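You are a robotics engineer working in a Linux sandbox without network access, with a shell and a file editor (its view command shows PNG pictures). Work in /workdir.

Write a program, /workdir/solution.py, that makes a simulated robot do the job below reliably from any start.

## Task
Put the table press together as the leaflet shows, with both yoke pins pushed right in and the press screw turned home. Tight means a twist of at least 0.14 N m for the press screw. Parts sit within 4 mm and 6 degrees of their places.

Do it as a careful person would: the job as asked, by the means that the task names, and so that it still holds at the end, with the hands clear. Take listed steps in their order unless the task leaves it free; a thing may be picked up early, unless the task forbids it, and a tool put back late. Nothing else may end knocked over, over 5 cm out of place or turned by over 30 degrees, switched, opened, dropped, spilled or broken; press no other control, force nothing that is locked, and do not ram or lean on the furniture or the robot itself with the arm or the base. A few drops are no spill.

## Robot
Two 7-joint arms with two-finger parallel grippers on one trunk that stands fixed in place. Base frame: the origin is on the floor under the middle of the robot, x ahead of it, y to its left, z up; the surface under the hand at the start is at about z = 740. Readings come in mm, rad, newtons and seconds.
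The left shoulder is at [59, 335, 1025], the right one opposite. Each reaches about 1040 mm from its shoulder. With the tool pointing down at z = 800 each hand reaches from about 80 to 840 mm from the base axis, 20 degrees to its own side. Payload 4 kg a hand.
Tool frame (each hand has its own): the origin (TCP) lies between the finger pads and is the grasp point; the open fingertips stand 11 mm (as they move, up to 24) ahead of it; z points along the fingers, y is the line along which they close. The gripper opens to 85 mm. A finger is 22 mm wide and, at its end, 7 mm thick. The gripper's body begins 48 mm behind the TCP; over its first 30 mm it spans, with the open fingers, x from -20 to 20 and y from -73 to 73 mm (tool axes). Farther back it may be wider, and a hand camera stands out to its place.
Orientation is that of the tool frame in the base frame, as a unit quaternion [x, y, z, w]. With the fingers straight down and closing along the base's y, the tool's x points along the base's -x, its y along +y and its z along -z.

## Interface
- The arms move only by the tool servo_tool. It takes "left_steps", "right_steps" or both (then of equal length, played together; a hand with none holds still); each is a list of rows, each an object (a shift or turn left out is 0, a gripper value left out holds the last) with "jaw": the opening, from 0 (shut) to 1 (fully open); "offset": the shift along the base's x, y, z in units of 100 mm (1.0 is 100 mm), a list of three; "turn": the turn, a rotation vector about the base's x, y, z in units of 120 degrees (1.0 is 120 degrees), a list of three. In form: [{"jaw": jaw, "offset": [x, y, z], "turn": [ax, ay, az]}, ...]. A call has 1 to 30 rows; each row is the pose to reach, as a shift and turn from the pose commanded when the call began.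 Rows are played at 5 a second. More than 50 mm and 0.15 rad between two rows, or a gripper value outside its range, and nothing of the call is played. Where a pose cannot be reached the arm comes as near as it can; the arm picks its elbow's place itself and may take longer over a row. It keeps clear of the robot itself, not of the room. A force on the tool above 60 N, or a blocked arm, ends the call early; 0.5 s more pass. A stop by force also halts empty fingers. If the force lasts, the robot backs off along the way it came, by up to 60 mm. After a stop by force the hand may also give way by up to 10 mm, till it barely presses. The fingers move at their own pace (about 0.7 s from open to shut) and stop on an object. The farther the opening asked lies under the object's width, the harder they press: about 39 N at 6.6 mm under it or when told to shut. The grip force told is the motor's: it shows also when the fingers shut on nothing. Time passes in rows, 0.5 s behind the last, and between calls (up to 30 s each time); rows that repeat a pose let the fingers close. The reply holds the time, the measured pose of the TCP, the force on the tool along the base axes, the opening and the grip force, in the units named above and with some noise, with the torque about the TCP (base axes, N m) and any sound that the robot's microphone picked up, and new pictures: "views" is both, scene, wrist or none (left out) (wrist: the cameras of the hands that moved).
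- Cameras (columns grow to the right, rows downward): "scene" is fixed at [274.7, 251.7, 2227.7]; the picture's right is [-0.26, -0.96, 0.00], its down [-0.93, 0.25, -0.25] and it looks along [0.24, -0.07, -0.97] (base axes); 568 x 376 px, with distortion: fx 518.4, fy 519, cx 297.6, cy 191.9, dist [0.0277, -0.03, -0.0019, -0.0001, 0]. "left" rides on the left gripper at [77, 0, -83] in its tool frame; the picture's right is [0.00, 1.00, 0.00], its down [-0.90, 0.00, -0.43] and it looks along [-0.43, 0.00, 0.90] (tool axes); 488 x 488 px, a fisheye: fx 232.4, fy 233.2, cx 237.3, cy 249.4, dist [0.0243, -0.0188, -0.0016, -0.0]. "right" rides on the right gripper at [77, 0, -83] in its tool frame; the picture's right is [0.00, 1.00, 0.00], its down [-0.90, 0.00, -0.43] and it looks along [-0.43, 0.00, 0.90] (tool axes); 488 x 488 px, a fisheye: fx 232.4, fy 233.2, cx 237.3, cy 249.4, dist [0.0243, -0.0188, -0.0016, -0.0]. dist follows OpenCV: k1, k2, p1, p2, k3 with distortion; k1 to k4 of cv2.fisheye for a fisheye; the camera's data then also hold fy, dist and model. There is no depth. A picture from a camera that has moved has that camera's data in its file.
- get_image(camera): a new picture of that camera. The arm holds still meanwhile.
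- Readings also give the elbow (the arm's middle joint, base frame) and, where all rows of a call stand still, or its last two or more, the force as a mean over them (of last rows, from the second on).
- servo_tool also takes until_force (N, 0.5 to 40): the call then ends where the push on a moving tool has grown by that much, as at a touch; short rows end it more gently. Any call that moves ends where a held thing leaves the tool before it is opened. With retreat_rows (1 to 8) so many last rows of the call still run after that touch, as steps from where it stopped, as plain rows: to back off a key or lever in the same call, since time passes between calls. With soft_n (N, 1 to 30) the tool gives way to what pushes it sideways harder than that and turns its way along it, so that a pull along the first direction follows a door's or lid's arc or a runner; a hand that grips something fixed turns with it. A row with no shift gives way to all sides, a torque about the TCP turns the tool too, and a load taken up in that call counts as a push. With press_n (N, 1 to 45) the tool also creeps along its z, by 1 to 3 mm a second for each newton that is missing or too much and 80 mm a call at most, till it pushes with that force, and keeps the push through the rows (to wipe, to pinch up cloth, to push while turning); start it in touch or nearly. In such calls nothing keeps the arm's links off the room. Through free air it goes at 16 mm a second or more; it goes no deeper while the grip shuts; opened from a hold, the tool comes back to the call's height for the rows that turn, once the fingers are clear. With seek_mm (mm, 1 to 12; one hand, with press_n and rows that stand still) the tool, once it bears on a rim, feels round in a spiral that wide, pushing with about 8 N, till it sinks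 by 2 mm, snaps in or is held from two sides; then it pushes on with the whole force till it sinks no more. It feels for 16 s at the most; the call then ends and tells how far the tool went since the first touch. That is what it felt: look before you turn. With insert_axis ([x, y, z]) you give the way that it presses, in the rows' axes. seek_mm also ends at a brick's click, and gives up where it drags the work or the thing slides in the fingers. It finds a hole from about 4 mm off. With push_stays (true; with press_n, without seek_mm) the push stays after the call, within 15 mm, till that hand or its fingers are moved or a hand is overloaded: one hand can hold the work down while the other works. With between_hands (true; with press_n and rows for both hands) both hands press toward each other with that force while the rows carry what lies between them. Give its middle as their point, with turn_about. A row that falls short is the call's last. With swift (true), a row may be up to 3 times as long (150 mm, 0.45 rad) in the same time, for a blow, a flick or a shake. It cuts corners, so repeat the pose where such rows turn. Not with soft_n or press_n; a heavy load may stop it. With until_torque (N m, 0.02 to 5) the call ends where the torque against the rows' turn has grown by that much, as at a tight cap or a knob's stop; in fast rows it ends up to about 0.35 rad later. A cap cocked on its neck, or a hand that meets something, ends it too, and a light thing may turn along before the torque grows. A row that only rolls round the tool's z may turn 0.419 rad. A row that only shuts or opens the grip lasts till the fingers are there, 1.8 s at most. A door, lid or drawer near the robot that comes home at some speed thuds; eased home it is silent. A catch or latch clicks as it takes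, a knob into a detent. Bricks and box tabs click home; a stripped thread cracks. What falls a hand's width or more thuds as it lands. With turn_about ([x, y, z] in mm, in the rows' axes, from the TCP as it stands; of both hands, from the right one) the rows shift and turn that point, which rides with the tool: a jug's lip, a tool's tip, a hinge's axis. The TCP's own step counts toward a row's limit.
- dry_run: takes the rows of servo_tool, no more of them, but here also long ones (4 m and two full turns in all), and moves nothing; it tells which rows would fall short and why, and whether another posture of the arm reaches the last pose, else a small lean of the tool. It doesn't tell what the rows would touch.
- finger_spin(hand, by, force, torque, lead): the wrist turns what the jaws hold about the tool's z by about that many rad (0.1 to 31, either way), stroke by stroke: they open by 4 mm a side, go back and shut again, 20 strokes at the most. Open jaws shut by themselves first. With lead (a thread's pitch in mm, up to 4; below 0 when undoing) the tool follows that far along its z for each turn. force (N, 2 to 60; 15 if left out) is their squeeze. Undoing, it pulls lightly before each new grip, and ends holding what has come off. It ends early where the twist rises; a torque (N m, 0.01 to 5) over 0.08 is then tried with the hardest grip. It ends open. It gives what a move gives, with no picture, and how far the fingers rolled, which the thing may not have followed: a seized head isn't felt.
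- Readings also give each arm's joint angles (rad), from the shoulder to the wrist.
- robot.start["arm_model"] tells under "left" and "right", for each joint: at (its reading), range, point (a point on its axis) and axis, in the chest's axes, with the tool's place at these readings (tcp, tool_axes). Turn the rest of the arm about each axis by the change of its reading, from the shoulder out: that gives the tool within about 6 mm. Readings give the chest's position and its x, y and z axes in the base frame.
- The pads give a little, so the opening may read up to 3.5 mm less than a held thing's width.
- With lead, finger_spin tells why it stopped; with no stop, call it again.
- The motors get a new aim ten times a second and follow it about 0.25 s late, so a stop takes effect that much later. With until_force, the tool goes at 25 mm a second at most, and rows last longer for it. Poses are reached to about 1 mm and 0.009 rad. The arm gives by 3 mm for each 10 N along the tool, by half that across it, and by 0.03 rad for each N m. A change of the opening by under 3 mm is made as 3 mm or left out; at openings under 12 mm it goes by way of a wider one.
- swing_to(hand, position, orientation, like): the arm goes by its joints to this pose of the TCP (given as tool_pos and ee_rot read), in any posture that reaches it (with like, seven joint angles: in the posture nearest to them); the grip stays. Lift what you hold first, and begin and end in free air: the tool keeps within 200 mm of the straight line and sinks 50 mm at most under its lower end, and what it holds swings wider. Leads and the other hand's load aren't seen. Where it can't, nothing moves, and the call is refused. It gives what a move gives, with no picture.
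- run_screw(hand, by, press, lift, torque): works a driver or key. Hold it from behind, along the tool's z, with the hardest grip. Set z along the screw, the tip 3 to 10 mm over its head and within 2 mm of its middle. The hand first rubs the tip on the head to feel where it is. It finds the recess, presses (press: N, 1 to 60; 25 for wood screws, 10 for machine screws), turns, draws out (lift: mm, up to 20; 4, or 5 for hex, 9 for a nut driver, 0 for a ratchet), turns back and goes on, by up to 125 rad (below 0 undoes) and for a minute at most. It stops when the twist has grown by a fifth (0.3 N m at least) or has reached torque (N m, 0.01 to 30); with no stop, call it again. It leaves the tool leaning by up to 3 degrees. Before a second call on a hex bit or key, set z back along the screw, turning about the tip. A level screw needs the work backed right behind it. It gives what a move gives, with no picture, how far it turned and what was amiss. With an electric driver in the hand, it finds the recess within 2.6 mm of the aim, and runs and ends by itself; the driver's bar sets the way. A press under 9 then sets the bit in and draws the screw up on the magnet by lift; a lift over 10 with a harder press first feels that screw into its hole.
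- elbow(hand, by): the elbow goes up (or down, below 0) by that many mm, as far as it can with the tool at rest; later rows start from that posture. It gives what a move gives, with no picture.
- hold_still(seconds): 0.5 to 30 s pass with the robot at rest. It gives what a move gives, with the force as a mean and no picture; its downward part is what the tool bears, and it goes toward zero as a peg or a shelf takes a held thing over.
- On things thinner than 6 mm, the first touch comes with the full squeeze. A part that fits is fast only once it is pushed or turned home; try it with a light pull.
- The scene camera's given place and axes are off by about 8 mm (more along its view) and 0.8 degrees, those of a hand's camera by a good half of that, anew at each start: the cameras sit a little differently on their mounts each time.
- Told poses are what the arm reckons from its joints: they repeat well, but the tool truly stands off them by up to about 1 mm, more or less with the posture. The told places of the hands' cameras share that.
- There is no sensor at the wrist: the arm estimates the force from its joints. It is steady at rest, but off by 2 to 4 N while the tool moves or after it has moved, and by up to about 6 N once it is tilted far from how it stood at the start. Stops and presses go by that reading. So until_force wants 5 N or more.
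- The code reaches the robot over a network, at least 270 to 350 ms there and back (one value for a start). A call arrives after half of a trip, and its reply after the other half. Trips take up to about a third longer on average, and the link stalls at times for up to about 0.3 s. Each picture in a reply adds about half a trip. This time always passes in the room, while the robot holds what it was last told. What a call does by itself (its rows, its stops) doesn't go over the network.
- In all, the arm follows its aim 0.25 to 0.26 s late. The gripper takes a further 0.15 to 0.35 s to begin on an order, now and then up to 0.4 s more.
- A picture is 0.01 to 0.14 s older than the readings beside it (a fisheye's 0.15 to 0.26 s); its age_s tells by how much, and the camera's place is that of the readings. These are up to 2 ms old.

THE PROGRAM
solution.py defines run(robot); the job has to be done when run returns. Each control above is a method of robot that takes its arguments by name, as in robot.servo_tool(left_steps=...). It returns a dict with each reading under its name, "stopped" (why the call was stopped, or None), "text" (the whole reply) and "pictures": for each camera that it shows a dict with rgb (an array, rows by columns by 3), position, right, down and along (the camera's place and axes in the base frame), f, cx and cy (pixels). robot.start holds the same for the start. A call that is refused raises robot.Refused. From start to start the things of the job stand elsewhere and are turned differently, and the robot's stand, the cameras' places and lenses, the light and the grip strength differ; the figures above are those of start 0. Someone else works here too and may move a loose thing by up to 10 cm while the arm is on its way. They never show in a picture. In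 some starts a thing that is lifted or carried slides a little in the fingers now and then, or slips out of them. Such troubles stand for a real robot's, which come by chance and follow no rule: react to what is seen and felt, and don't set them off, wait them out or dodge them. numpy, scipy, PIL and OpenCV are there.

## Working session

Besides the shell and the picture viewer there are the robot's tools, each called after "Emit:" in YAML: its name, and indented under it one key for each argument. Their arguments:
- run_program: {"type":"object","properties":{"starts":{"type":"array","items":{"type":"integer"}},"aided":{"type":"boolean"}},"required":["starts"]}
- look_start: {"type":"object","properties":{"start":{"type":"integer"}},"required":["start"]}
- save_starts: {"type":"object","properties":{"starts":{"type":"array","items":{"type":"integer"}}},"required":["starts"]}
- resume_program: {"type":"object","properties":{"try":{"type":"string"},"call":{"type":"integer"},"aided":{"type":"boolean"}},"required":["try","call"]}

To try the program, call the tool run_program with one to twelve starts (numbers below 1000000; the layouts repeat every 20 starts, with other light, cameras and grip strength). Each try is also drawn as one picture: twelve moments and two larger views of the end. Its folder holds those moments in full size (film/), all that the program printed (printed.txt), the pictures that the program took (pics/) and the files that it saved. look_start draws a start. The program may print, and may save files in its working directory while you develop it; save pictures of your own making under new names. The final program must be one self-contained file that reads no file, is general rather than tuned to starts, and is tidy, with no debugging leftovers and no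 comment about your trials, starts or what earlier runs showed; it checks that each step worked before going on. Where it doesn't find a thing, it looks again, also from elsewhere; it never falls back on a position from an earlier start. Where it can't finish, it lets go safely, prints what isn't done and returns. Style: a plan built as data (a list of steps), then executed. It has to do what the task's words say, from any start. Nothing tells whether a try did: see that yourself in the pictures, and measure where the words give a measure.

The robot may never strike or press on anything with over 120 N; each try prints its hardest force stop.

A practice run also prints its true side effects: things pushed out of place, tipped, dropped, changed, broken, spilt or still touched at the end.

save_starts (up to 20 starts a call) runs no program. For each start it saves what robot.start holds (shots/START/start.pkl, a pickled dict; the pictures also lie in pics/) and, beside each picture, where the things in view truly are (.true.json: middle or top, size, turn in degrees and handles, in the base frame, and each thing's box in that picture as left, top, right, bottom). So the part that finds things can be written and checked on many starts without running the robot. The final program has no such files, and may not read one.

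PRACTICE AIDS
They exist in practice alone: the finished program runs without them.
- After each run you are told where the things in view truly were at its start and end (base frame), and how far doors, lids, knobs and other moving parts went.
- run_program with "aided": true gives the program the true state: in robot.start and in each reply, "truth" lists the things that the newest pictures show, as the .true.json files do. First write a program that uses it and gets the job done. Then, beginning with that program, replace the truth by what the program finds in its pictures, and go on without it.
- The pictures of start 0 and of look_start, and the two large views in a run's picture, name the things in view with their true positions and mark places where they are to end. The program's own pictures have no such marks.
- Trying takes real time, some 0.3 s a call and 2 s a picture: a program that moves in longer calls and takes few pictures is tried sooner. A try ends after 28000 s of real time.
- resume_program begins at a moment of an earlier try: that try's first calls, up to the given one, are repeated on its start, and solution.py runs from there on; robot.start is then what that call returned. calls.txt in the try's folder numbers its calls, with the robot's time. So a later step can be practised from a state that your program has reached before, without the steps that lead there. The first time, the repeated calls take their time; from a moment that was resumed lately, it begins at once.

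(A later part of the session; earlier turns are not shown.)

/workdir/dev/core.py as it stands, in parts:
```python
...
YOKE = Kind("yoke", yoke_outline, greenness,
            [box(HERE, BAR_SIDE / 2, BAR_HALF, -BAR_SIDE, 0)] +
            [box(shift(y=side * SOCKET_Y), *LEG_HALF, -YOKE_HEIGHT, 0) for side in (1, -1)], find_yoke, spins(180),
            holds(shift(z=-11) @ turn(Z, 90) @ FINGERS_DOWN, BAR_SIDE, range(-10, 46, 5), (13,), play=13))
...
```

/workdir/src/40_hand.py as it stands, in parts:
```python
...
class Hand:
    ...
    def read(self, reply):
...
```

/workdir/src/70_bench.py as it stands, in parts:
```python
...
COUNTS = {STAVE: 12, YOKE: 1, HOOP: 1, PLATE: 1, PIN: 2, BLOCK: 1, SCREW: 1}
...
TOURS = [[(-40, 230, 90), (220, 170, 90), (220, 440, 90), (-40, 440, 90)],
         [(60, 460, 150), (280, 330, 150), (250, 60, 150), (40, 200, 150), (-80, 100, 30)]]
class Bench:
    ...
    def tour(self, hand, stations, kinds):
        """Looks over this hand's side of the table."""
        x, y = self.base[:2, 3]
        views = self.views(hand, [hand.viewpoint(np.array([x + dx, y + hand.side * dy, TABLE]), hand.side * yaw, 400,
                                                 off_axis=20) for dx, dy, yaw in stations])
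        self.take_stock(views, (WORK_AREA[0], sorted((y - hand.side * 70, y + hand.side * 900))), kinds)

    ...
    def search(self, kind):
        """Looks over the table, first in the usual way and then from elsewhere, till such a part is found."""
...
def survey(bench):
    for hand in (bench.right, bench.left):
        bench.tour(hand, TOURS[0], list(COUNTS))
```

```bash
cd /workdir && cat src/80_fit.py src/85_screw.py src/90_plan.py dev/devtools.py dev/build.sh dev/embed.py dev/off.py dev/t_plan.py
```

```text
# ---------------------------------------------------------------- choosing a grip

@dataclass(eq=False)
class Seat:
    """Where a part belongs, in the frame of the press base."""
    home: np.ndarray
    way: np.ndarray             # the direction in which it goes in
    depth: float                # from the mouth to home
    hover: float                # how far before the mouth it is brought
    pitch: float                # between the places that are tried at the mouth
    turns: list                 # the turns of the part that suit as well
    push: float = 12.0

    def out(self, base, distance):
        """The shift that draws a part so far out of home."""
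        return shift(*(base[:3, :3] @ self.way * -distance))


@dataclass
class Job:
    part: Part
    seat: Seat
    hand: Hand
    hold: Hold
    take: np.ndarray            # the part's turn for picking it up, among its like ones
    put: np.ndarray             # and for putting it in


def backed_off(tool, share=1.0):
    """The pose from which open fingers come to a grip, and to which they leave it."""
    return shift(z=25 * share) @ tool @ shift(z=-25 * share)


def effort(hand, hold, tools, solids, support):
    """How awkward it is for an open hand to pass through these poses; infinite if it cannot."""
    if any(hand.chain.strain(tool) > 0 for tool in tools):
        return np.inf
    points, room = hand_points(round(hold.opening)), 10.0
    if clearance(apply(tools[0], points), support, 2.0) < 0.7:
        return np.inf
    for tool in tools:
        room = clearance(apply(tool, points), solids, room)
        if room < 2.5:
            return np.inf
    return hand.awkwardness(tools[0]) + 0.4 * angle_between(tools[0][:3, 2], -Z) + 60 / (room - 1.5)


def best_take(part, hand, hold, solids):
    options = [(np.inf, 0)]
    for k, like in enumerate(part.kind.alike):
        tool = part.pose @ like @ hold.tool
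        if angle_between(tool[:3, 2], -Z) < 55:
            tools = [tool, backed_off(tool, 0.4), backed_off(tool)]
            options.append((effort(hand, hold, tools, solids, part.fixture + [TABLE_TOP]), k))
    return min(options)


def best_put(seat, hand, hold, solids):
    options = [(np.inf, 0)]
    for k, like in enumerate(seat.turns):
        tool = hand.base @ seat.home @ like @ hold.tool
        if angle_between(tool[:3, 2], -Z) < 95:
            tools = [tool, backed_off(tool), *(seat.out(hand.base, d) @ tool for d in (seat.depth, seat.depth + seat.hover))]
            options.append((effort(hand, hold, tools, solids, []), k))
    return min(options)


def choose_job(bench, parts, seats):
    """Shares out the seats among the parts, each with a hand and a hold, and tells which to do first."""
    ways = list(itertools.product(bench.hands, parts[0].kind.holds))
    around = [bench.solids(without=part) + part.solids for part in parts]
    takes = np.array([[best_take(part, *way, solids) for way in ways] for part, solids in zip(parts, around)])
    usable, solids = np.isfinite(takes[..., 0]).any(0), bench.solids()
    puts = np.array([[best_put(seat, *way, solids) if use else (np.inf, 0) for way, use in zip(ways, usable)]
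                     for seat in seats])
    takes[..., 0] += [[hold.cost + 0.02 * length((part.middle - hand.chain.shoulder)[:2]) for hand, hold in ways]
                      for part in parts]
    while True:
        costs = takes[:, None, :, 0] + puts[None, :, :, 0]
        pairs = [(i, j, costs[i, j].argmin()) for i, j in zip(*linear_sum_assignment(costs.min(-1).clip(None, 1e5)))]
        pairs = [pair for pair in pairs if np.isfinite(costs[pair])]
        if not pairs:
            return None
        i, j, k = max(pairs, key=lambda p: (ways[p[2]][1].cost >= 100, ways[p[2]][0] is bench.busy, parts[p[0]].middle[0]))
        job = Job(parts[i], seats[j], *ways[k], parts[i].kind.alike[int(takes[i, k, 1])], seats[j].turns[int(puts[j, k, 1])])
        if job.hand.posture(job.part.pose @ job.take @ job.hold.tool) is None:
            takes[i, k, 0] = np.inf
        elif job.hand.posture(job.hand.base @ job.seat.home @ job.put @ job.hold.tool) is None:
            puts[j, k, 0] = np.inf
        else:
            trace("JOB", job.part.kind.name, job.hand.name, len(pairs), "cost", round(costs[i, j, k]), "w", job.hold.width, "take", where(job.part.pose @ job.take @ job.hold.tool), "put", where(job.hand.base @ job.seat.home @ job.put @ job.hold.tool))  # DEV
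            return job


# ---------------------------------------------------------------- picking up and putting in

@dataclass
class Load:
    """A part in the fingers."""
    kind: Kind
    held: np.ndarray            # its pose in the tool frame
    width: float
    job: Job
    origin: np.ndarray          # where it was picked up


def refit(views, kind, guess, spread, hidden_by=(), axes=HERE, **options):
    """Fits a part's pose with the spread given in other axes, which ride with the part."""
    to_part = inverse(guess) @ axes
    screens = [solid.moved(inverse(guess)) for solid in hidden_by]

    def model(eye):
        eye = apply(to_part, eye)
        return moved(inverse(to_part), unhidden(eye, kind.outline(eye), screens))

    fit = fit_outline(views, model, axes, spread, kind.tint, **options)
    return Fit(fit.pose @ inverse(to_part), fit.share, fit.count)


def pick_up(bench, job):
    hand, hold, part = bench.use(job.hand), job.hold, job.part
    TAG[0] = "pre " + part.kind.name  # DEV
    bench.travel(hand, backed_off(part.pose @ job.take @ hold.tool), hold.opening)
    fit = refit([hand.look()], part.kind, part.pose, (3, 3, 0, 0, 0, 2), axes=pose(part.middle), reaches=(7, 4, 2.5, 1.5))
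    note("pre", fit, part.pose)  # DEV
    if fit.share < 0.35:
        bench.forget(part)
        bench.look_around(part.middle, [part.kind])
        raise Failed(f"the {part.kind.name} is not where it was")
    lying = fit.pose @ job.take
    tool = lying @ hold.tool
    hand.move(backed_off(tool, 0.6), tool, step=12, until_force=10)
    trace("  at", (inverse(tool) @ hand.pose)[:3, 3], hand.force)  # DEV
    if gap(hand.pose, tool)[0] < 4:
        hand.set_opening(0)
    if abs(hand.opening - hold.width) > 3.5:
        width = hand.opening
        hand.set_opening(hold.opening)
        hand.move(backed_off(tool))
        bench.forget(part)
        bench.look_around(part.middle, [part.kind])
        raise Failed(f"the fingers missed the {part.kind.name}: they stand {width} mm apart")
    bench.forget(part)
    drift = inverse(hand.pose) @ tool
    hand.load = Load(part.kind, shift(drift[0, 3], 0, drift[2, 3]) @ inverse(hold.tool), hand.opening, job, lying)
    outward = unit((part.middle - bench.base[:3, 3]) * (1, 1, 0))
    under_pan = max(0.0, PAN_RADIUS + 6 - np.linalg.norm((part.points - bench.base[:3, 3])[:, :2], axis=1).min())
    if under_pan > 0:
        hand.move(shift(z=4) @ hand.pose, shift(*(under_pan * outward + 5 * Z)) @ hand.pose, step=5)
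    rise = max([TABLE + 10] + [solid.bounds[1, 2] for solid in part.fixture]) + 8 - part.points[:, 2].min()
    hand.move(shift(z=rise) @ hand.pose, step=12)


def look_at_load(hand, view):
    """Notes how the part really sits in the fingers."""
    load = hand.load
    pads = shift(z=fingertip(load.width) - 12)
    fit = refit([view], load.kind, load.held, (2, 0.3, 1.5, 0.3, 2, 0.4), axes=pads, carried=True, reaches=(7, 4, 2.5, 1.5))
    note("held", fit, load.held)  # DEV
    if fit.share > 0.45:
        load.held = fit.pose


def look_at_base(bench, hand, view):
    """The base as this picture shows it, which takes out the arm's small errors in this posture."""
    solids = [solid for part in bench.fitted + [Part(hand.load.kind, hand.pose @ hand.load.held)] for solid in part.solids]
    screens = [Solid(inverse(hand.base) @ solid.pose, tuple(np.array(solid.half) + 2)) for solid in solids]
    fit = fit_outline([view], lambda eye: unhidden(eye, FLOOR_OUTLINE, screens), hand.base, (2, 2, 2, 0.5, 0.5, 0.5), bright_red)
    note("base", fit, hand.base)  # DEV
    return fit.pose if fit.share > 0.4 and fit.count > 40 else hand.base


def spiral(pitch, count):
    """So many points of a honeycomb, from its middle outward."""
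    points = [pitch * np.array([i + j / 2, j * 0.866]) for i, j in itertools.product(range(-6, 7), repeat=2)]
    return sorted(points, key=lambda p: (round(length(p), 1), heading(p)))[:count]


def feel_in(hand, seat, home, count):
    """Tries at the mouth, here and there, till the part goes in; then pushes it home."""
    across = frame((0, 0, 0), X + Y, hand.base[:3, :3] @ seat.way)[:3, :3]

    def tool_at(offset, depth):
        return shift(*(across @ (*offset, depth - seat.depth))) @ home @ inverse(hand.load.held)

    def depth_now():
        return seat.depth + (hand.at - tool_at((0, 0), seat.depth)[:3, 3]) @ across[:, 2]

    def along(distance):
        return shift(*(across[:, 2] * distance)) @ hand.pose

    rim = 0.0
    hand.move(tool_at((0, 0), -seat.hover), tool_at((0, 0), -12), step=25)
    for n, offset in enumerate(spiral(seat.pitch, count)):
        hand.move(tool_at(offset, rim - 4))
        hand.move(tool_at(offset, rim + 8), step=2.5, until_force=6)
        first = depth_now()
        if first > rim + 5:
            hand.move(along(seat.depth + 4 - first), step=3, until_force=seat.push, soft_n=3)
            trace(f"  peck {n} {offset} {first:.1f} then {depth_now():.1f}/{seat.depth}", hand.force, (inverse(home) @ hand.pose @ hand.load.held)[:3, 3])  # DEV
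            if depth_now() > seat.depth - 3:
                return True
        else:  # DEV
            trace(f"  peck {n} {offset} {first:.1f}")  # DEV
        if n == 0 and first < rim + 5:
            rim = min(first - 1.5, 0.0)
        hand.move(along(rim - 4 - depth_now()), step=5)
    hand.move(along(-seat.hover - depth_now()), step=10)
    return False


def let_go(hand):
    """Opens the fingers and draws them off. Returns the part where it was left."""
    load, hand.load = hand.load, None
    part = Part(load.kind, hand.pose @ load.held)
    hand.set_opening(load.job.hold.opening - 2)
    hand.move(backed_off(hand.pose), step=15)
    return part


def put_in(bench, job):
    hand, seat = job.hand, job.seat
    for count in (19, 37):
        home = hand.base @ seat.home @ job.put
        hover = seat.out(hand.base, seat.depth + seat.hover) @ home
        TAG[0] = "held " + job.part.kind.name  # DEV
        if job.part.kind is STAVE:
            hover[:2, 3] = hand.base[:2, 3]
        bench.travel(hand, hover @ inverse(hand.load.held))
        view = hand.look()
        look_at_load(hand, view)
        if job.part.kind is STAVE:
            home[:2, 3] = apply(look_at_base(bench, hand, view), seat.home[:3, 3] * (1, 1, 0))[:2]
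        if feel_in(hand, seat, home, count):
            return let_go(hand)
    raise Failed(f"the {job.part.kind.name} does not go into its place")


def put_back(bench, hand):
    """Sets a part down where it was picked up."""
    load = hand.load
    seat = Seat(inverse(hand.base) @ load.origin, -Z, 24.0 if load.job.part.fixture else 8.0, 25.0, 1.5, [HERE], 8.0)
    bench.travel(hand, seat.out(hand.base, seat.depth + seat.hover) @ load.origin @ inverse(load.held))
    if not feel_in(hand, seat, load.origin, 7):
        hand.move(load.origin @ inverse(load.held), step=3, until_force=8)
    bench.loose.append(Part(load.kind, let_go(hand).pose, load.job.part.fixture))


def seen_in_place(bench, hand, part, seat):
    """How far short of home pictures show a part; None if they do not show it."""
    axes = frame(part.middle, X + Y, -hand.base[:3, :3] @ seat.way)
    TAG[0] = "placed " + part.kind.name  # DEV
    fit = refit([hand.look()], part.kind, part.pose, (1, 1, 3, 1, 1, 2), bench.solids(), axes, reaches=(6, 4, 2.5, 1.5))
    note("placed", fit, part.pose)  # DEV
    return (fit.pose[:3, 3] - part.pose[:3, 3]) @ axes[:3, 2] if fit.share > 0.3 else None


def fit_part(bench, kind, seats):
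    """Brings one part of this kind into one of these seats."""
    seats = [seat for seat in seats if seat not in bench.filled]
    bench.search(kind)
    if kind is SCREW:
        TAG[0] = "around screw"  # DEV
        bench.look_around(bench.of_kind(kind)[0].middle, [BLOCK, SCREW])
        bench.search(kind)
    job = choose_job(bench, bench.of_kind(kind), seats)
    if job is None:
        raise Failed(f"no hand can bring the {kind.name} to its place")
    pick_up(bench, job)
    put_in(bench, job)
    part = Part(kind, job.hand.base @ job.seat.home @ job.put)
    if kind is SCREW:
        part = Part(kind, shift(z=NUT_TOP + THREAD_LENGTH - SHAFT_LENGTH - part.pose[2, 3]) @ part.pose)
    seen_in_place(bench, job.hand, part, job.seat)
    bench.fitted.append(part)
    bench.filled.add(job.seat)


# ---------------------------------------------------------------- turning the screw

NUT_TOP = TABLE + 207.0
THREAD_LENGTH, THREAD_PITCH = 9.0, 1.75
TIGHT = 0.32                    # N m, well over what is asked for


def twist(hand):
    hand.call("hold_still", seconds=1.0)
    return hand.moment[2]


def turn_home(bench):
    """Turns the screw by its hub, half a turn at a time, till it is tight on the nut."""
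    screw = bench.fitted[-1]
    hand = bench.use(min(bench.hands, key=lambda h: length((screw.middle - h.chain.shoulder)[:2])))
    top = np.array([*hand.base[:2, 3], NUT_TOP + SCREW_LENGTH - SHAFT_LENGTH])
    first = heading(hand.outward(top)) + hand.side * 150 + 90
    bar = heading(screw.pose[:3, 0])
    TAG[0] = "turn"  # DEV
    for stroke in range(24):
        yaw = first + wrap(bar - first, 180)
        grip = tool_pose(top + 4 * Z, yaw)
        if stroke == 0:
            bench.travel(hand, shift(z=55) @ grip, FULL_OPENING)
            hand.look()
            hand.move(grip, step=12, until_force=10)
        else:
            hand.play(turning_path(hand.pose, grip, round((180 - wrap(yaw - yaw_and_lean(hand.pose)[0])) / 360), TRAVEL_STEP))
            hand.look()
        hand.set_opening(0)
        free = twist(hand)
        stopped = hand.play([hand.pose @ turn(Z, angle) for angle in range(12, 181, 12)], press_n=4, until_torque=0.25)
        bar = yaw_and_lean(hand.pose)[0]
        trace(f"  stroke {stroke} {hand.opening} {where(hand.pose)} free {free:.2f} now {hand.moment[2]:.2f}", hand.force, hand.joints[6], str(stopped)[:60])  # DEV
        if stopped:
            for _ in range(16):
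                hand.move(hand.pose @ turn(Z, 3.0))
                now = twist(hand)
                trace(f"    more {where(hand.pose)} {now:.2f} {hand.opening}")  # DEV
                if now - free > TIGHT:
                    break
            hand.set_opening(FULL_OPENING)
            trace(f"    open {twist(hand):.2f}")  # DEV
            if now - hand.moment[2] > TIGHT - 0.07:
                hand.move(shift(z=55) @ hand.pose, step=15)
                hand.look()
                return
        hand.set_opening(FULL_OPENING)
    raise Failed("the screw does not come tight")


# ---------------------------------------------------------------- the plan

def upright(height):
    return shift(z=height - FLOOR_TOP)


SLOT_DEPTH, PIN_HOLE = 21.6, TABLE + 46.0
STAVE_TOP = FLOOR_TOP - SLOT_DEPTH + STAVE_LENGTH
HOOP_TOP = STAVE_TOP + 3.3

SLOTS = [Seat(spin @ shift(y=SLOT_RADIUS) @ upright(STAVE_TOP), -Z, SLOT_DEPTH, 90, 1.4, spins(180), 10) for spin in spins(30)]
ON_STAVES = [Seat(upright(HOOP_TOP), -Z, 16, 30, 3.0, spins(30), 10)]
ON_FLOOR = [Seat(HERE, -Z, HOOP_TOP - FLOOR_TOP, 25, 2.5, spins(15), 10)]
SOCKETS = [Seat(upright(NUT_TOP), -Z, SOCKET_TOP + YOKE_HEIGHT - NUT_TOP, 25, 1.8, spins(180))]
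PIN_HOLES = [Seat(upright(PIN_HOLE) @ frame((-SOCKET_HALF[0], side * SOCKET_Y, 0), Z, X), X, PIN_LENGTH, 20, 1.3, spins(10), 15)
             for side in (1, -1)]
NUT = [Seat(upright(NUT_TOP - 22), -Z, 22, 25, 1.3, spins(15), 8)]


@dataclass
class Step:
    name: str
    action: Callable
    arguments: tuple = ()
    tries: int = 5


PLAN = [
    Step("find the base", find_base, tries=2),
    Step("look over the table", survey, tries=2),
    *[Step(f"stand stave {n} in a slot", fit_part, (STAVE, SLOTS)) for n in range(1, 13)],
    Step("put the hoop over the staves", fit_part, (HOOP, ON_STAVES)),
    Step("put the pressing plate inside", fit_part, (PLATE, ON_FLOOR)),
    Step("stand the yoke in its sockets", fit_part, (YOKE, SOCKETS)),
    *[Step(f"push pin {n} right in", fit_part, (PIN, PIN_HOLES)) for n in (1, 2)],
    Step("put the press screw into the nut", fit_part, (SCREW, NUT)),
    Step("turn the press screw home", turn_home, tries=3),
]


def free_hands(bench):
    """Sets down what a hand still holds."""
    for hand in bench.hands:
        if hand.load:
            try:
                if hand.opening > hand.load.width - 5:
                    put_back(bench, hand)
            except (Failed, bench.robot.Refused) as trouble:
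                print(f"could not put the {hand.load.kind.name} back: {trouble}")
            hand.load = None


def carry_out(bench, step):
    for _ in range(step.tries):
        try:
            trace("STEP", step.name, round(bench.busy.reply["t"]), "call", CALLS[0]); checkpoint(bench, step)  # DEV
            step.action(bench, *step.arguments)
            return True
        except (Failed, bench.robot.Refused) as trouble:
            print(f"{step.name}: {trouble}")
            trace("TROUBLE", step.name, trouble)  # DEV
            free_hands(bench)
    return False


def run(robot):
    bench = Bench(robot)
    done = sum(1 for _ in itertools.takewhile(lambda step: carry_out(bench, step), PLAN))
    for hand in bench.hands:
        try:
            bench.park(hand)
        except (Failed, robot.Refused) as trouble:
            print(f"parking the {hand.name} hand: {trouble}")
    print("not done: " + "; ".join(step.name for step in PLAN[done:]) if PLAN[done:] else "the press is assembled")


# ---------------------------------------------------------------- DEV
import pickle, time, traceback
np.set_printoptions(suppress=True, precision=2, linewidth=250)
LOG, TAG, CALLS, POINTS = [], ["start"], [0], []
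_trace = open("trace.txt", "w") if __name__ != "core" else None
QUIET = [False]
def trace(*a):
    if not QUIET[0]: print(*a, file=_trace, flush=True)
_look = Hand.look
def _logged(self):
    v = _look(self)
    pic = self.reply["pictures"][self.name]
    LOG.append(dict(tag=TAG[0], hand=self.name, pic={k: pic[k] for k in pic if k != "rgb"}, rgb=np.asarray(pic["rgb"], np.uint8), tool=self.pose, w=self.opening,
                    t=self.reply["t"], truth={}, q=self.joints))
    return v
Hand.look = _logged
def note(what, fit, guess):
    d = inverse(guess) @ fit.pose
    LOG[-1]["truth"][what] = (guess, fit.pose)
    trace(f"  {what} #{len(LOG) - 1} {fit.share:.2f} {fit.count}", d[:3, 3].round(1), np.degrees(rotvec(d[:3, :3])).round(1))
ALL_SEATS = SLOTS + ON_STAVES + ON_FLOOR + SOCKETS + PIN_HOLES + NUT
def state(bench):
    S = lambda ss: [(s.pose, s.half, s.round) for s in ss]
    P = lambda ps: [(p.kind.name, p.pose, S(p.fixture)) for p in ps]
    return dict(hands={h.name: dict(offset=h.mount.offset, balance=h.mount.balance, base=h.base) for h in bench.hands}, base=bench.base,
                loose=P(bench.loose), fitted=P(bench.fitted), fixtures=S(bench.fixtures), filled=[ALL_SEATS.index(s) for s in bench.filled], busy=bench.busy.name)
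def restore(bench, s):
    S = lambda ss: [Solid(*x) for x in ss]
    K = {k.name: k for k in COUNTS}
    P = lambda ps: [Part(K[n], p, S(f)) for n, p, f in ps]
    for h in bench.hands:
        d = s["hands"][h.name]; h.mount.offset, h.mount.balance, h.base = d["offset"], d["balance"], d["base"]
    bench.base = s["base"]; bench.press = [solid.moved(bench.base) for solid in BASE_SOLIDS + LEAFLET]
    bench.loose, bench.fitted, bench.fixtures = P(s["loose"]), P(s["fitted"]), S(s["fixtures"])
    bench.filled = {ALL_SEATS[i] for i in s["filled"]}; bench.busy = getattr(bench, s["busy"])
BENCH = []
def checkpoint(bench, step):
    BENCH[:] = [bench]
    POINTS.append(dict(step=step.name, call=CALLS[0], state=state(bench)))
def where(p):
    y, l = yaw_and_lean(p)
    return f"{p[:3,3].round()} yaw {y:.0f} lean {l.round()}"
class Counting:
    def __init__(self, robot): self._r = robot; self.start = robot.start; self.Refused = robot.Refused
    def __getattr__(self, name):
        f = getattr(self._r, name)
        def call(**k):
            CALLS[0] += 1
            r = f(**k)
            if r["stopped"] and "asked" not in r["stopped"]: trace("   STOP", name, r["stopped"][:200])
            for line in r["text"].split("\n"):
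                if "sound" in line or "hear" in line or "microphone" in line: trace("   SOUND", line[:200])
            return r
        return call
_run = run
RESUME, SKIP, EXTRA = None, (), None
def run(robot):
    global PLAN
    t0 = time.time()
    PLAN = [s for s in PLAN if not any(w in s.name for w in SKIP)]
    if RESUME:
        CALLS[0] = RESUME["call"]
        PLAN = [Step("restore", lambda b: restore(b, RESUME["state"]))] + PLAN[[s.name for s in PLAN].index(RESUME["step"]):]
    if EXTRA: PLAN.append(Step("extra", EXTRA, tries=1))
    try:
        _run(Counting(robot))
    except Exception:
        traceback.print_exc(); trace("CRASH", traceback.format_exc()[-600:])
    trace("END real", round(time.time() - t0), "cpu", round(time.process_time()))
    pickle.dump(dict(log=LOG, hands=state(BENCH[0])["hands"], points=POINTS, end=state(BENCH[0])), open("log.pkl", "wb"))
#!/bin/bash
# build.sh [extra dev file | final]
cd /workdir; cat src/[0-9]*.py dev/devtools.py > dev/core.py
if [ "$1" = final ]; then cat src/[0-9]*.py | grep -v '# DEV$' > solution.py; else cat dev/core.py $1 > solution.py; fi
python3 -m py_compile solution.py
"embed.py run step-name [nth] : prints RESUME literal; the call number goes to stderr"
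import sys,pickle,base64,zlib
d=pickle.load(open(f'/workdir/runs/{sys.argv[1]}/log.pkl','rb'))
p=[p for p in d['points'] if sys.argv[2] in p['step']][int(sys.argv[3]) if len(sys.argv)>3 else 0]
print(p['step'],'call',p['call'],file=sys.stderr)
print('RESUME = pickle.loads(__import__("zlib").decompress(__import__("base64").b64decode("%s")))'%base64.b64encode(zlib.compress(pickle.dumps(p))).decode())
import sys; sys.path.insert(0,'/workdir/dev')
from core import *
import core, pickle, time
from mont import mont
np.set_printoptions(suppress=True,precision=2,linewidth=200)
def save(f,im): cv2.imwrite(f,np.ascontiguousarray(np.clip(im,0,255).astype(np.uint8)[:,:,::-1]))
def oldlog(f,M=None):
    M=M or {'left':Mount(),'right':Mount()}; out=[]
    for e in pickle.load(open(f,'rb')):
        v=View(e['pic'],pose(e['p'],e['R']),e['w'],M[e['hand']]); v.name=e['name']; v.hand=e['hand']; out.append(v)
    return out,M
def draw(view,items,k=3,box=None,g=.8):
    "items: list of (pose, model or outline)"
    im=cv2.resize(255*(view.rgb/255)**g,None,fx=k,fy=k,interpolation=cv2.INTER_CUBIC).clip(0,255).astype(np.uint8); allp=[]
    for i,(p,m) in enumerate(items):
        o=m(apply(inverse(p),view.eye)) if callable(m) else m
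        P=apply(p,o[:,:3]); uv=view.project(P); ok=view.shows(P); allp.append(uv)
        for q,s in zip(uv,ok): cv2.circle(im,tuple(int(round(16*((a+.5)*k-.5))) for a in q),20,[(0,255,0),(0,255,255),(255,255,0)][i%3] if s else (255,0,255),-1,cv2.LINE_AA,4)
    if box:
        c=np.vstack(allp); c=((c.min(0)+c.max(0))/2*k).astype(int); h=box*k//2; im=np.pad(im,((h,h),(h,h),(0,0))); c=np.clip(c,0,488*k-1); im=im[c[1]:c[1]+2*h,c[0]:c[0]+2*h]
    return im
def load(run):
    "views of a dev run, all with the final calibration"
    d=pickle.load(open(f'/workdir/runs/{run}/log.pkl','rb'))
    M={h:Mount(d['hands'][h]['offset'],d['hands'][h]['balance']) for h in d['hands']}; out=[]
    for e in d['log']:
        v=View(dict(e['pic'],rgb=e['rgb']),e['tool'],e['w'],M[e['hand']]); v.name=e['tag']; v.hand=e['hand']; v.truth=e['truth']; v.t=e['t']; v.q=e['q']; out.append(v)
    return out,d['hands']
def sheet(vs,f,cols=5,k=.7):
    save(f,mont([cv2.resize(v.rgb,None,fx=k,fy=k,interpolation=cv2.INTER_AREA if k<1 else cv2.INTER_CUBIC).clip(0,255).astype(np.uint8) for v in vs],cols))
import glob, json
SURVEYS={int(d.split('start')[1])%20:d.split('/')[-1] for d in sorted(glob.glob('/workdir/runs/00[789]_*')) if 'start33' not in d}
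def truth(layout,name):
    d=json.load(open(f'/workdir/shots/{layout%20}/pics/000_scene.true.json'))
    return [t for t in d['things'] if t['name']==name]
import sys; sys.path.insert(0,'/workdir/dev')
from off import *
class Rb: pass
def bench_of(L):
    f=f'/tmp/bench{L}.pkl'
    r=Rb(); r.start=pickle.load(open(f'/workdir/shots/{L}/start.pkl','rb')); B=Bench(r)
    import os
    if os.path.exists(f): restore(B,pickle.load(open(f,'rb'))); return B
    vs,H=load(SURVEYS[L])
    for h in B.hands: h.base=H[h.name]['base']
    B.base=B.right.base; B.press=[s.moved(B.base) for s in BASE_SOLIDS+LEAFLET]; y=B.base[1,3]
    for h in (B.right,B.left):
        B.take_stock([v for v in vs if v.name=='survey' and v.hand==h.name],(WORK_AREA[0], sorted((y - h.side * 70, y + h.side * 900))),list(COUNTS))
    pickle.dump(state(B),open(f,'wb')); return B
if __name__=='__main__':
  for L in map(int,sys.argv[1:]):
    QUIET[0]=True; t=time.time(); B=bench_of(L); out=[f"{L} t{time.time()-t:.0f} missing { {k.name:B.missing(k) for k in COUNTS if B.missing(k)} }"]
    for st in PLAN:
        if st.action is not fit_part: continue
        kind,seats=st.arguments; t=time.time()
        if not B.of_kind(kind): out.append('\n   NONE '+kind.name); continue
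        j=choose_job(B,B.of_kind(kind),[s for s in seats if s not in B.filled])
        if j is None: out.append('\n   NOJOB '+kind.name); continue
        a=j.part.pose@j.take@j.hold.tool; p=j.hand.base@j.seat.home@j.put@j.hold.tool
        if kind is STAVE: out.append(f"{j.hand.name[0]}{j.hold.cost:.0f}")
        else: out.append(f"| {kind.name[-5:]} {j.hand.name[0]} c{j.hold.cost:.0f} {angle_between(a[:3,2],-Z):.0f}/{angle_between(p[:3,2],-Z):.0f} a{j.hand.awkwardness(a):.0f}/{j.hand.awkwardness(p):.0f} {time.time()-t:.0f}s")
        B.forget(j.part); B.fitted.append(Part(kind,j.hand.base@j.seat.home@j.put)); B.filled.add(j.seat); B.busy=j.hand
    print(*out,flush=True)
```

View /workdir/start0/pics/000_scene.png

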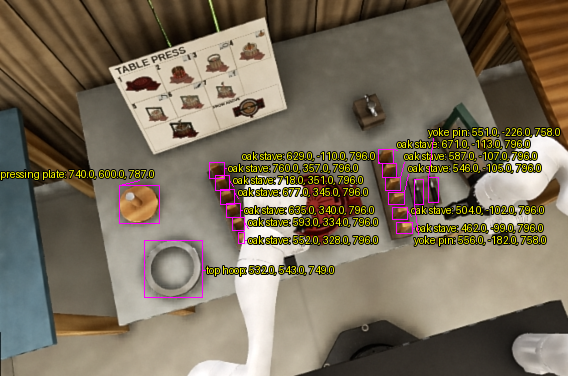

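```bash
cd /workdir && python3 - <<'E'
p='src/70_bench.py'; s=open(p).read()
s=s.replace("""        bench.tour(hand, TOURS[0], list(COUNTS))
""","""        bench.tour(hand, TOURS[0], list(COUNTS))
    bench.search(YOKE)
""")
open(p,'w').write(s)
E
dev/build.sh && echo ok
```

```text
ok
```

Emit:
run_program:
  starts: [40,42,43,45]

```text
start 40: the program ran to its end; ended at 597 s after 294 calls; force stops 0; side effects: none; picture: runs/018_start40/film.png
truly, at the start (base frame, mm): oak stave middle [552.0, 328.0, 796.0], turned -82.0 degrees; oak stave middle [593.0, 334.0, 796.0], turned -82.0 degrees; oak stave middle [635.0, 340.0, 796.0], turned -82.0 degrees; oak stave middle [677.0, 345.0, 796.0], turned -82.0 degrees; oak stave middle [718.0, 351.0, 796.0], turned -82.0 degrees; oak stave middle [760.0, 357.0, 796.0], turned -82.0 degrees; oak stave middle [462.0, -99.0, 796.0], turned -94.0 degrees; oak stave middle [504.0, -102.0, 796.0], turned -94.0 degrees; oak stave middle [546.0, -105.0, 796.0], turned -94.0 degrees; oak stave middle [587.0, -107.0, 796.0], turned -94.0 degrees; oak stave middle [629.0, -110.0, 796.0], turned -94.0 degrees; oak stave middle [671.0, -113.0, 796.0], turned -94.0 degrees; yoke pin middle [556.0, -182.0, 758.0], turned -95.0 degrees; yoke pin middle [551.0, -226.0, 758.0], turned -95.0 degrees; top hoop middle [532.0, 543.0, 749.0], turned 179.0 degrees; pressing plate middle [740.0, 600.0, 787.0], turned 110.0 degrees
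truly, at the end (base frame, mm): oak stave middle [534.0, 152.0, 835.0], turned -120.0 degrees; oak stave middle [645.0, 152.0, 835.0], turned -60.0 degrees; oak stave middle [622.0, 176.0, 835.0], turned -30.0 degrees; oak stave middle [654.0, 120.0, 835.0], turned 90.0 degrees; oak stave middle [645.0, 88.0, 835.0], turned 60.0 degrees; oak stave middle [590.0, 56.0, 835.0], turned -180.0 degrees; oak stave middle [464.0, -99.0, 796.0], turned -94.0 degrees; oak stave middle [590.0, 184.0, 835.0], turned -1.0 degrees; oak stave middle [622.0, 65.0, 835.0], turned 29.0 degrees; oak stave middle [558.0, 176.0, 835.0], turned -150.0 degrees; oak stave middle [631.0, -110.0, 796.0], turned -94.0 degrees; oak stave middle [674.0, -112.0, 796.0], turned -94.0 degrees; yoke pin middle [556.0, -182.0, 758.0], turned -95.0 degrees; yoke pin middle [551.0, -226.0, 758.0], turned -95.0 degrees; top hoop middle [532.0, 543.0, 749.0], turned 179.0 degrees; pressing plate middle [740.0, 600.0, 787.0], turned 110.0 degrees
stand stave 10 in a slot: it found no way there; nothing moved
stand stave 10 in a slot: it found no way there; nothing moved
stand stave 10 in a slot: the right hand did not get to [591. 119. 995.]
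stand stave 10 in a slot: it found no way there; nothing moved
stand stave 10 in a slot: the right hand did not get to [591. 119. 995.]
not done: stand stave 10 in a slot; stand stave 11 in a slot; stand stave 12 in a slot; put the hoop over the staves; put the pressing plate inside; stand the yoke in its sockets; push pin 1 right in; push pin 2 right in; put the press screw into the nut; turn the press screw home

start 42: the program ran to its end; ended at 1234 s after 590 calls; force stops 0; side effects: none; picture: runs/018_start42/film.png
truly, at the start (base frame, mm): oak stave middle [405.0, 286.0, 796.0], turned -104.0 degrees; oak stave middle [446.0, 276.0, 796.0], turned -104.0 degrees; oak stave middle [487.0, 266.0, 796.0], turned -104.0 degrees; oak stave middle [528.0, 256.0, 796.0], turned -104.0 degrees; oak stave middle [568.0, 246.0, 796.0], turned -104.0 degrees; oak stave middle [609.0, 237.0, 796.0], turned -104.0 degrees; oak stave middle [371.0, -157.0, 796.0], turned -82.0 degrees; oak stave middle [413.0, -152.0, 796.0], turned -82.0 degrees; oak stave middle [454.0, -146.0, 796.0], turned -82.0 degrees; oak stave middle [496.0, -140.0, 796.0], turned -82.0 degrees; oak stave middle [538.0, -134.0, 796.0], turned -82.0 degrees; oak stave middle [579.0, -129.0, 796.0], turned -82.0 degrees; yoke pin middle [401.0, -228.0, 758.0], turned -90.0 degrees; yoke pin middle [401.0, -272.0, 758.0], turned -90.0 degrees; top hoop middle [385.0, 472.0, 749.0], turned -102.0 degrees; pressing plate middle [612.0, 472.0, 787.0], turned 132.0 degrees
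truly, at the end (base frame, mm): oak stave middle [376.0, 70.0, 835.0], turned -90.0 degrees; oak stave middle [385.0, 102.0, 835.0], turned 60.0 degrees; oak stave middle [408.0, 125.0, 835.0], turned -150.0 degrees; oak stave middle [495.0, 38.0, 835.0], turned 60.0 degrees; oak stave middle [504.0, 70.0, 835.0], turned -90.0 degrees; oak stave middle [440.0, 6.0, 835.0], turned 0.0 degrees; oak stave middle [440.0, 134.0, 835.0], turned 180.0 degrees; oak stave middle [472.0, 125.0, 835.0], turned 150.0 degrees; oak stave middle [408.0, 15.0, 835.0], turned -30.0 degrees; oak stave middle [495.0, 102.0, 835.0], turned 120.0 degrees; oak stave middle [472.0, 15.0, 835.0], turned 30.0 degrees; oak stave middle [384.0, 38.0, 835.0], turned -60.0 degrees; yoke pin middle [423.0, 186.0, 786.0], turned -91.0 degrees; yoke pin middle [423.0, -46.0, 786.0], turned -90.0 degrees; top hoop middle [440.0, 69.0, 879.0], turned -42.0 degrees; pressing plate middle [440.0, 71.0, 854.0], turned 42.0 degrees
the press is assembled

start 43: the program ran to its end; ended at 674 s after 319 calls; force stops 0; side effects: none; picture: runs/018_start43/film.png
truly, at the start (base frame, mm): oak stave middle [540.0, 389.0, 796.0], turned -99.0 degrees; oak stave middle [582.0, 382.0, 796.0], turned -99.0 degrees; oak stave middle [623.0, 376.0, 796.0], turned -99.0 degrees; oak stave middle [665.0, 369.0, 796.0], turned -99.0 degrees; oak stave middle [706.0, 362.0, 796.0], turned -99.0 degrees; oak stave middle [748.0, 356.0, 796.0], turned -99.0 degrees; oak stave middle [479.0, 0.0, 796.0], turned -101.0 degrees; oak stave middle [520.0, -8.0, 796.0], turned -101.0 degrees; oak stave middle [561.0, -16.0, 796.0], turned -101.0 degrees; oak stave middle [603.0, -24.0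, 796.0], turned -101.0 degrees; oak stave middle [644.0, -32.0, 796.0], turned -101.0 degrees; oak stave middle [685.0, -40.0, 796.0], turned -101.0 degrees; yoke pin middle [540.0, -126.0, 758.0], turned -87.0 degrees; yoke pin middle [542.0, -170.0, 758.0], turned -87.0 degrees; top hoop middle [562.0, 551.0, 749.0], turned -60.0 degrees; pressing plate middle [762.0, 649.0, 787.0], turned 22.0 degrees
truly, at the end (base frame, mm): oak stave middle [540.0, 389.0, 796.0], turned -99.0 degrees; oak stave middle [645.0, 138.0, 835.0], turned 59.0 degrees; oak stave middle [654.0, 170.0, 835.0], turned 90.0 degrees; oak stave middle [558.0, 225.0, 835.0], turned -150.0 degrees; oak stave middle [645.0, 202.0, 835.0], turned -60.0 degrees; oak stave middle [622.0, 115.0, 835.0], turned 30.0 degrees; oak stave middle [622.0, 225.0, 835.0], turned -31.0 degrees; oak stave middle [590.0, 234.0, 835.0], turned 0.0 degrees; oak stave middle [526.0, 170.0, 835.0], turned -90.0 degrees; oak stave middle [534.0, 202.0, 835.0], turned -120.0 degrees; oak stave middle [590.0, 106.0, 835.0], turned 0.0 degrees; oak stave middle [679.0, -39.0, 796.0], turned -101.0 degrees; yoke pin middle [540.0, -126.0, 758.0], turned -87.0 degrees; yoke pin middle [542.0, -170.0, 758.0], turned -87.0 degrees; top hoop middle [562.0, 551.0, 749.0], turned -60.0 degrees; pressing plate middle [762.0, 649.0, 787.0], turned 22.0 degrees
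stand stave 11 in a slot: the right hand did not get to [587. 172. 995.]
stand stave 11 in a slot: the right hand did not get to [587. 172. 996.]
stand stave 11 in a slot: the right hand did not get to [590. 170. 995.]
stand stave 11 in a slot: the right hand did not get to [588. 172. 994.]
stand stave 11 in a slot: the right hand did not get to [588. 172. 995.]
not done: stand stave 11 in a slot; stand stave 12 in a slot; put the hoop over the staves; put the pressing plate inside; stand the yoke in its sockets; push pin 1 right in; push pin 2 right in; put the press screw into the nut; turn the press screw home

start 45: the program ran to its end; ended at 1471 s after 750 calls; force stops 0; side effects: none; picture: runs/018_start45/film.png
truly, at the start (base frame, mm): oak stave middle [369.0, 266.0, 796.0], turned -88.0 degrees; oak stave middle [411.0, 267.0, 796.0], turned -88.0 degrees; oak stave middle [453.0, 269.0, 796.0], turned -88.0 degrees; oak stave middle [495.0, 271.0, 796.0], turned -88.0 degrees; oak stave middle [537.0, 273.0, 796.0], turned -88.0 degrees; oak stave middle [579.0, 274.0, 796.0], turned -88.0 degrees; oak stave middle [417.0, -141.0, 796.0], turned -95.0 degrees; oak stave middle [459.0, -145.0, 796.0], turned -95.0 degrees; oak stave middle [501.0, -148.0, 796.0], turned -95.0 degrees; oak stave middle [543.0, -152.0, 796.0], turned -95.0 degrees; oak stave middle [585.0, -155.0, 796.0], turned -95.0 degrees; oak stave middle [626.0, -159.0, 796.0], turned -95.0 degrees; yoke pin middle [400.0, -238.0, 758.0], turned -99.0 degrees; yoke pin middle [393.0, -281.0, 758.0], turned -99.0 degrees; top hoop middle [552.0, 440.0, 749.0], turned 160.0 degrees; pressing plate middle [626.0, 77.0, 787.0], turned 104.0 degrees
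truly, at the end (base frame, mm): oak stave middle [546.0, 38.0, 835.0], turned 60.0 degrees; oak stave middle [458.0, 15.0, 835.0], turned -30.0 degrees; oak stave middle [522.0, 15.0, 835.0], turned -150.0 degrees; oak stave middle [545.0, 102.0, 835.0], turned -60.0 degrees; oak stave middle [554.0, 70.0, 835.0], turned -90.0 degrees; oak stave middle [490.0, 6.0, 835.0], turned 0.0 degrees; oak stave middle [458.0, 126.0, 835.0], turned -150.0 degrees; oak stave middle [426.0, 70.0, 835.0], turned -90.0 degrees; oak stave middle [435.0, 102.0, 835.0], turned -120.0 degrees; oak stave middle [435.0, 38.0, 835.0], turned -60.0 degrees; oak stave middle [490.0, 134.0, 835.0], turned -180.0 degrees; yoke pin middle [473.0, 187.0, 786.0], turned -90.0 degrees; yoke pin middle [473.0, -46.0, 786.0], turned -90.0 degrees; top hoop middle [491.0, 70.0, 879.0], turned -110.0 degrees; pressing plate middle [491.0, 69.0, 854.0], turned 16.0 degrees; press yoke middle [490.0, 71.0, 859.0], turned 90.0 degrees
put the pressing plate inside: the pressing plate is not where it was
put the press screw into the nut: no hand can bring the press screw to its place
the press is assembled
```

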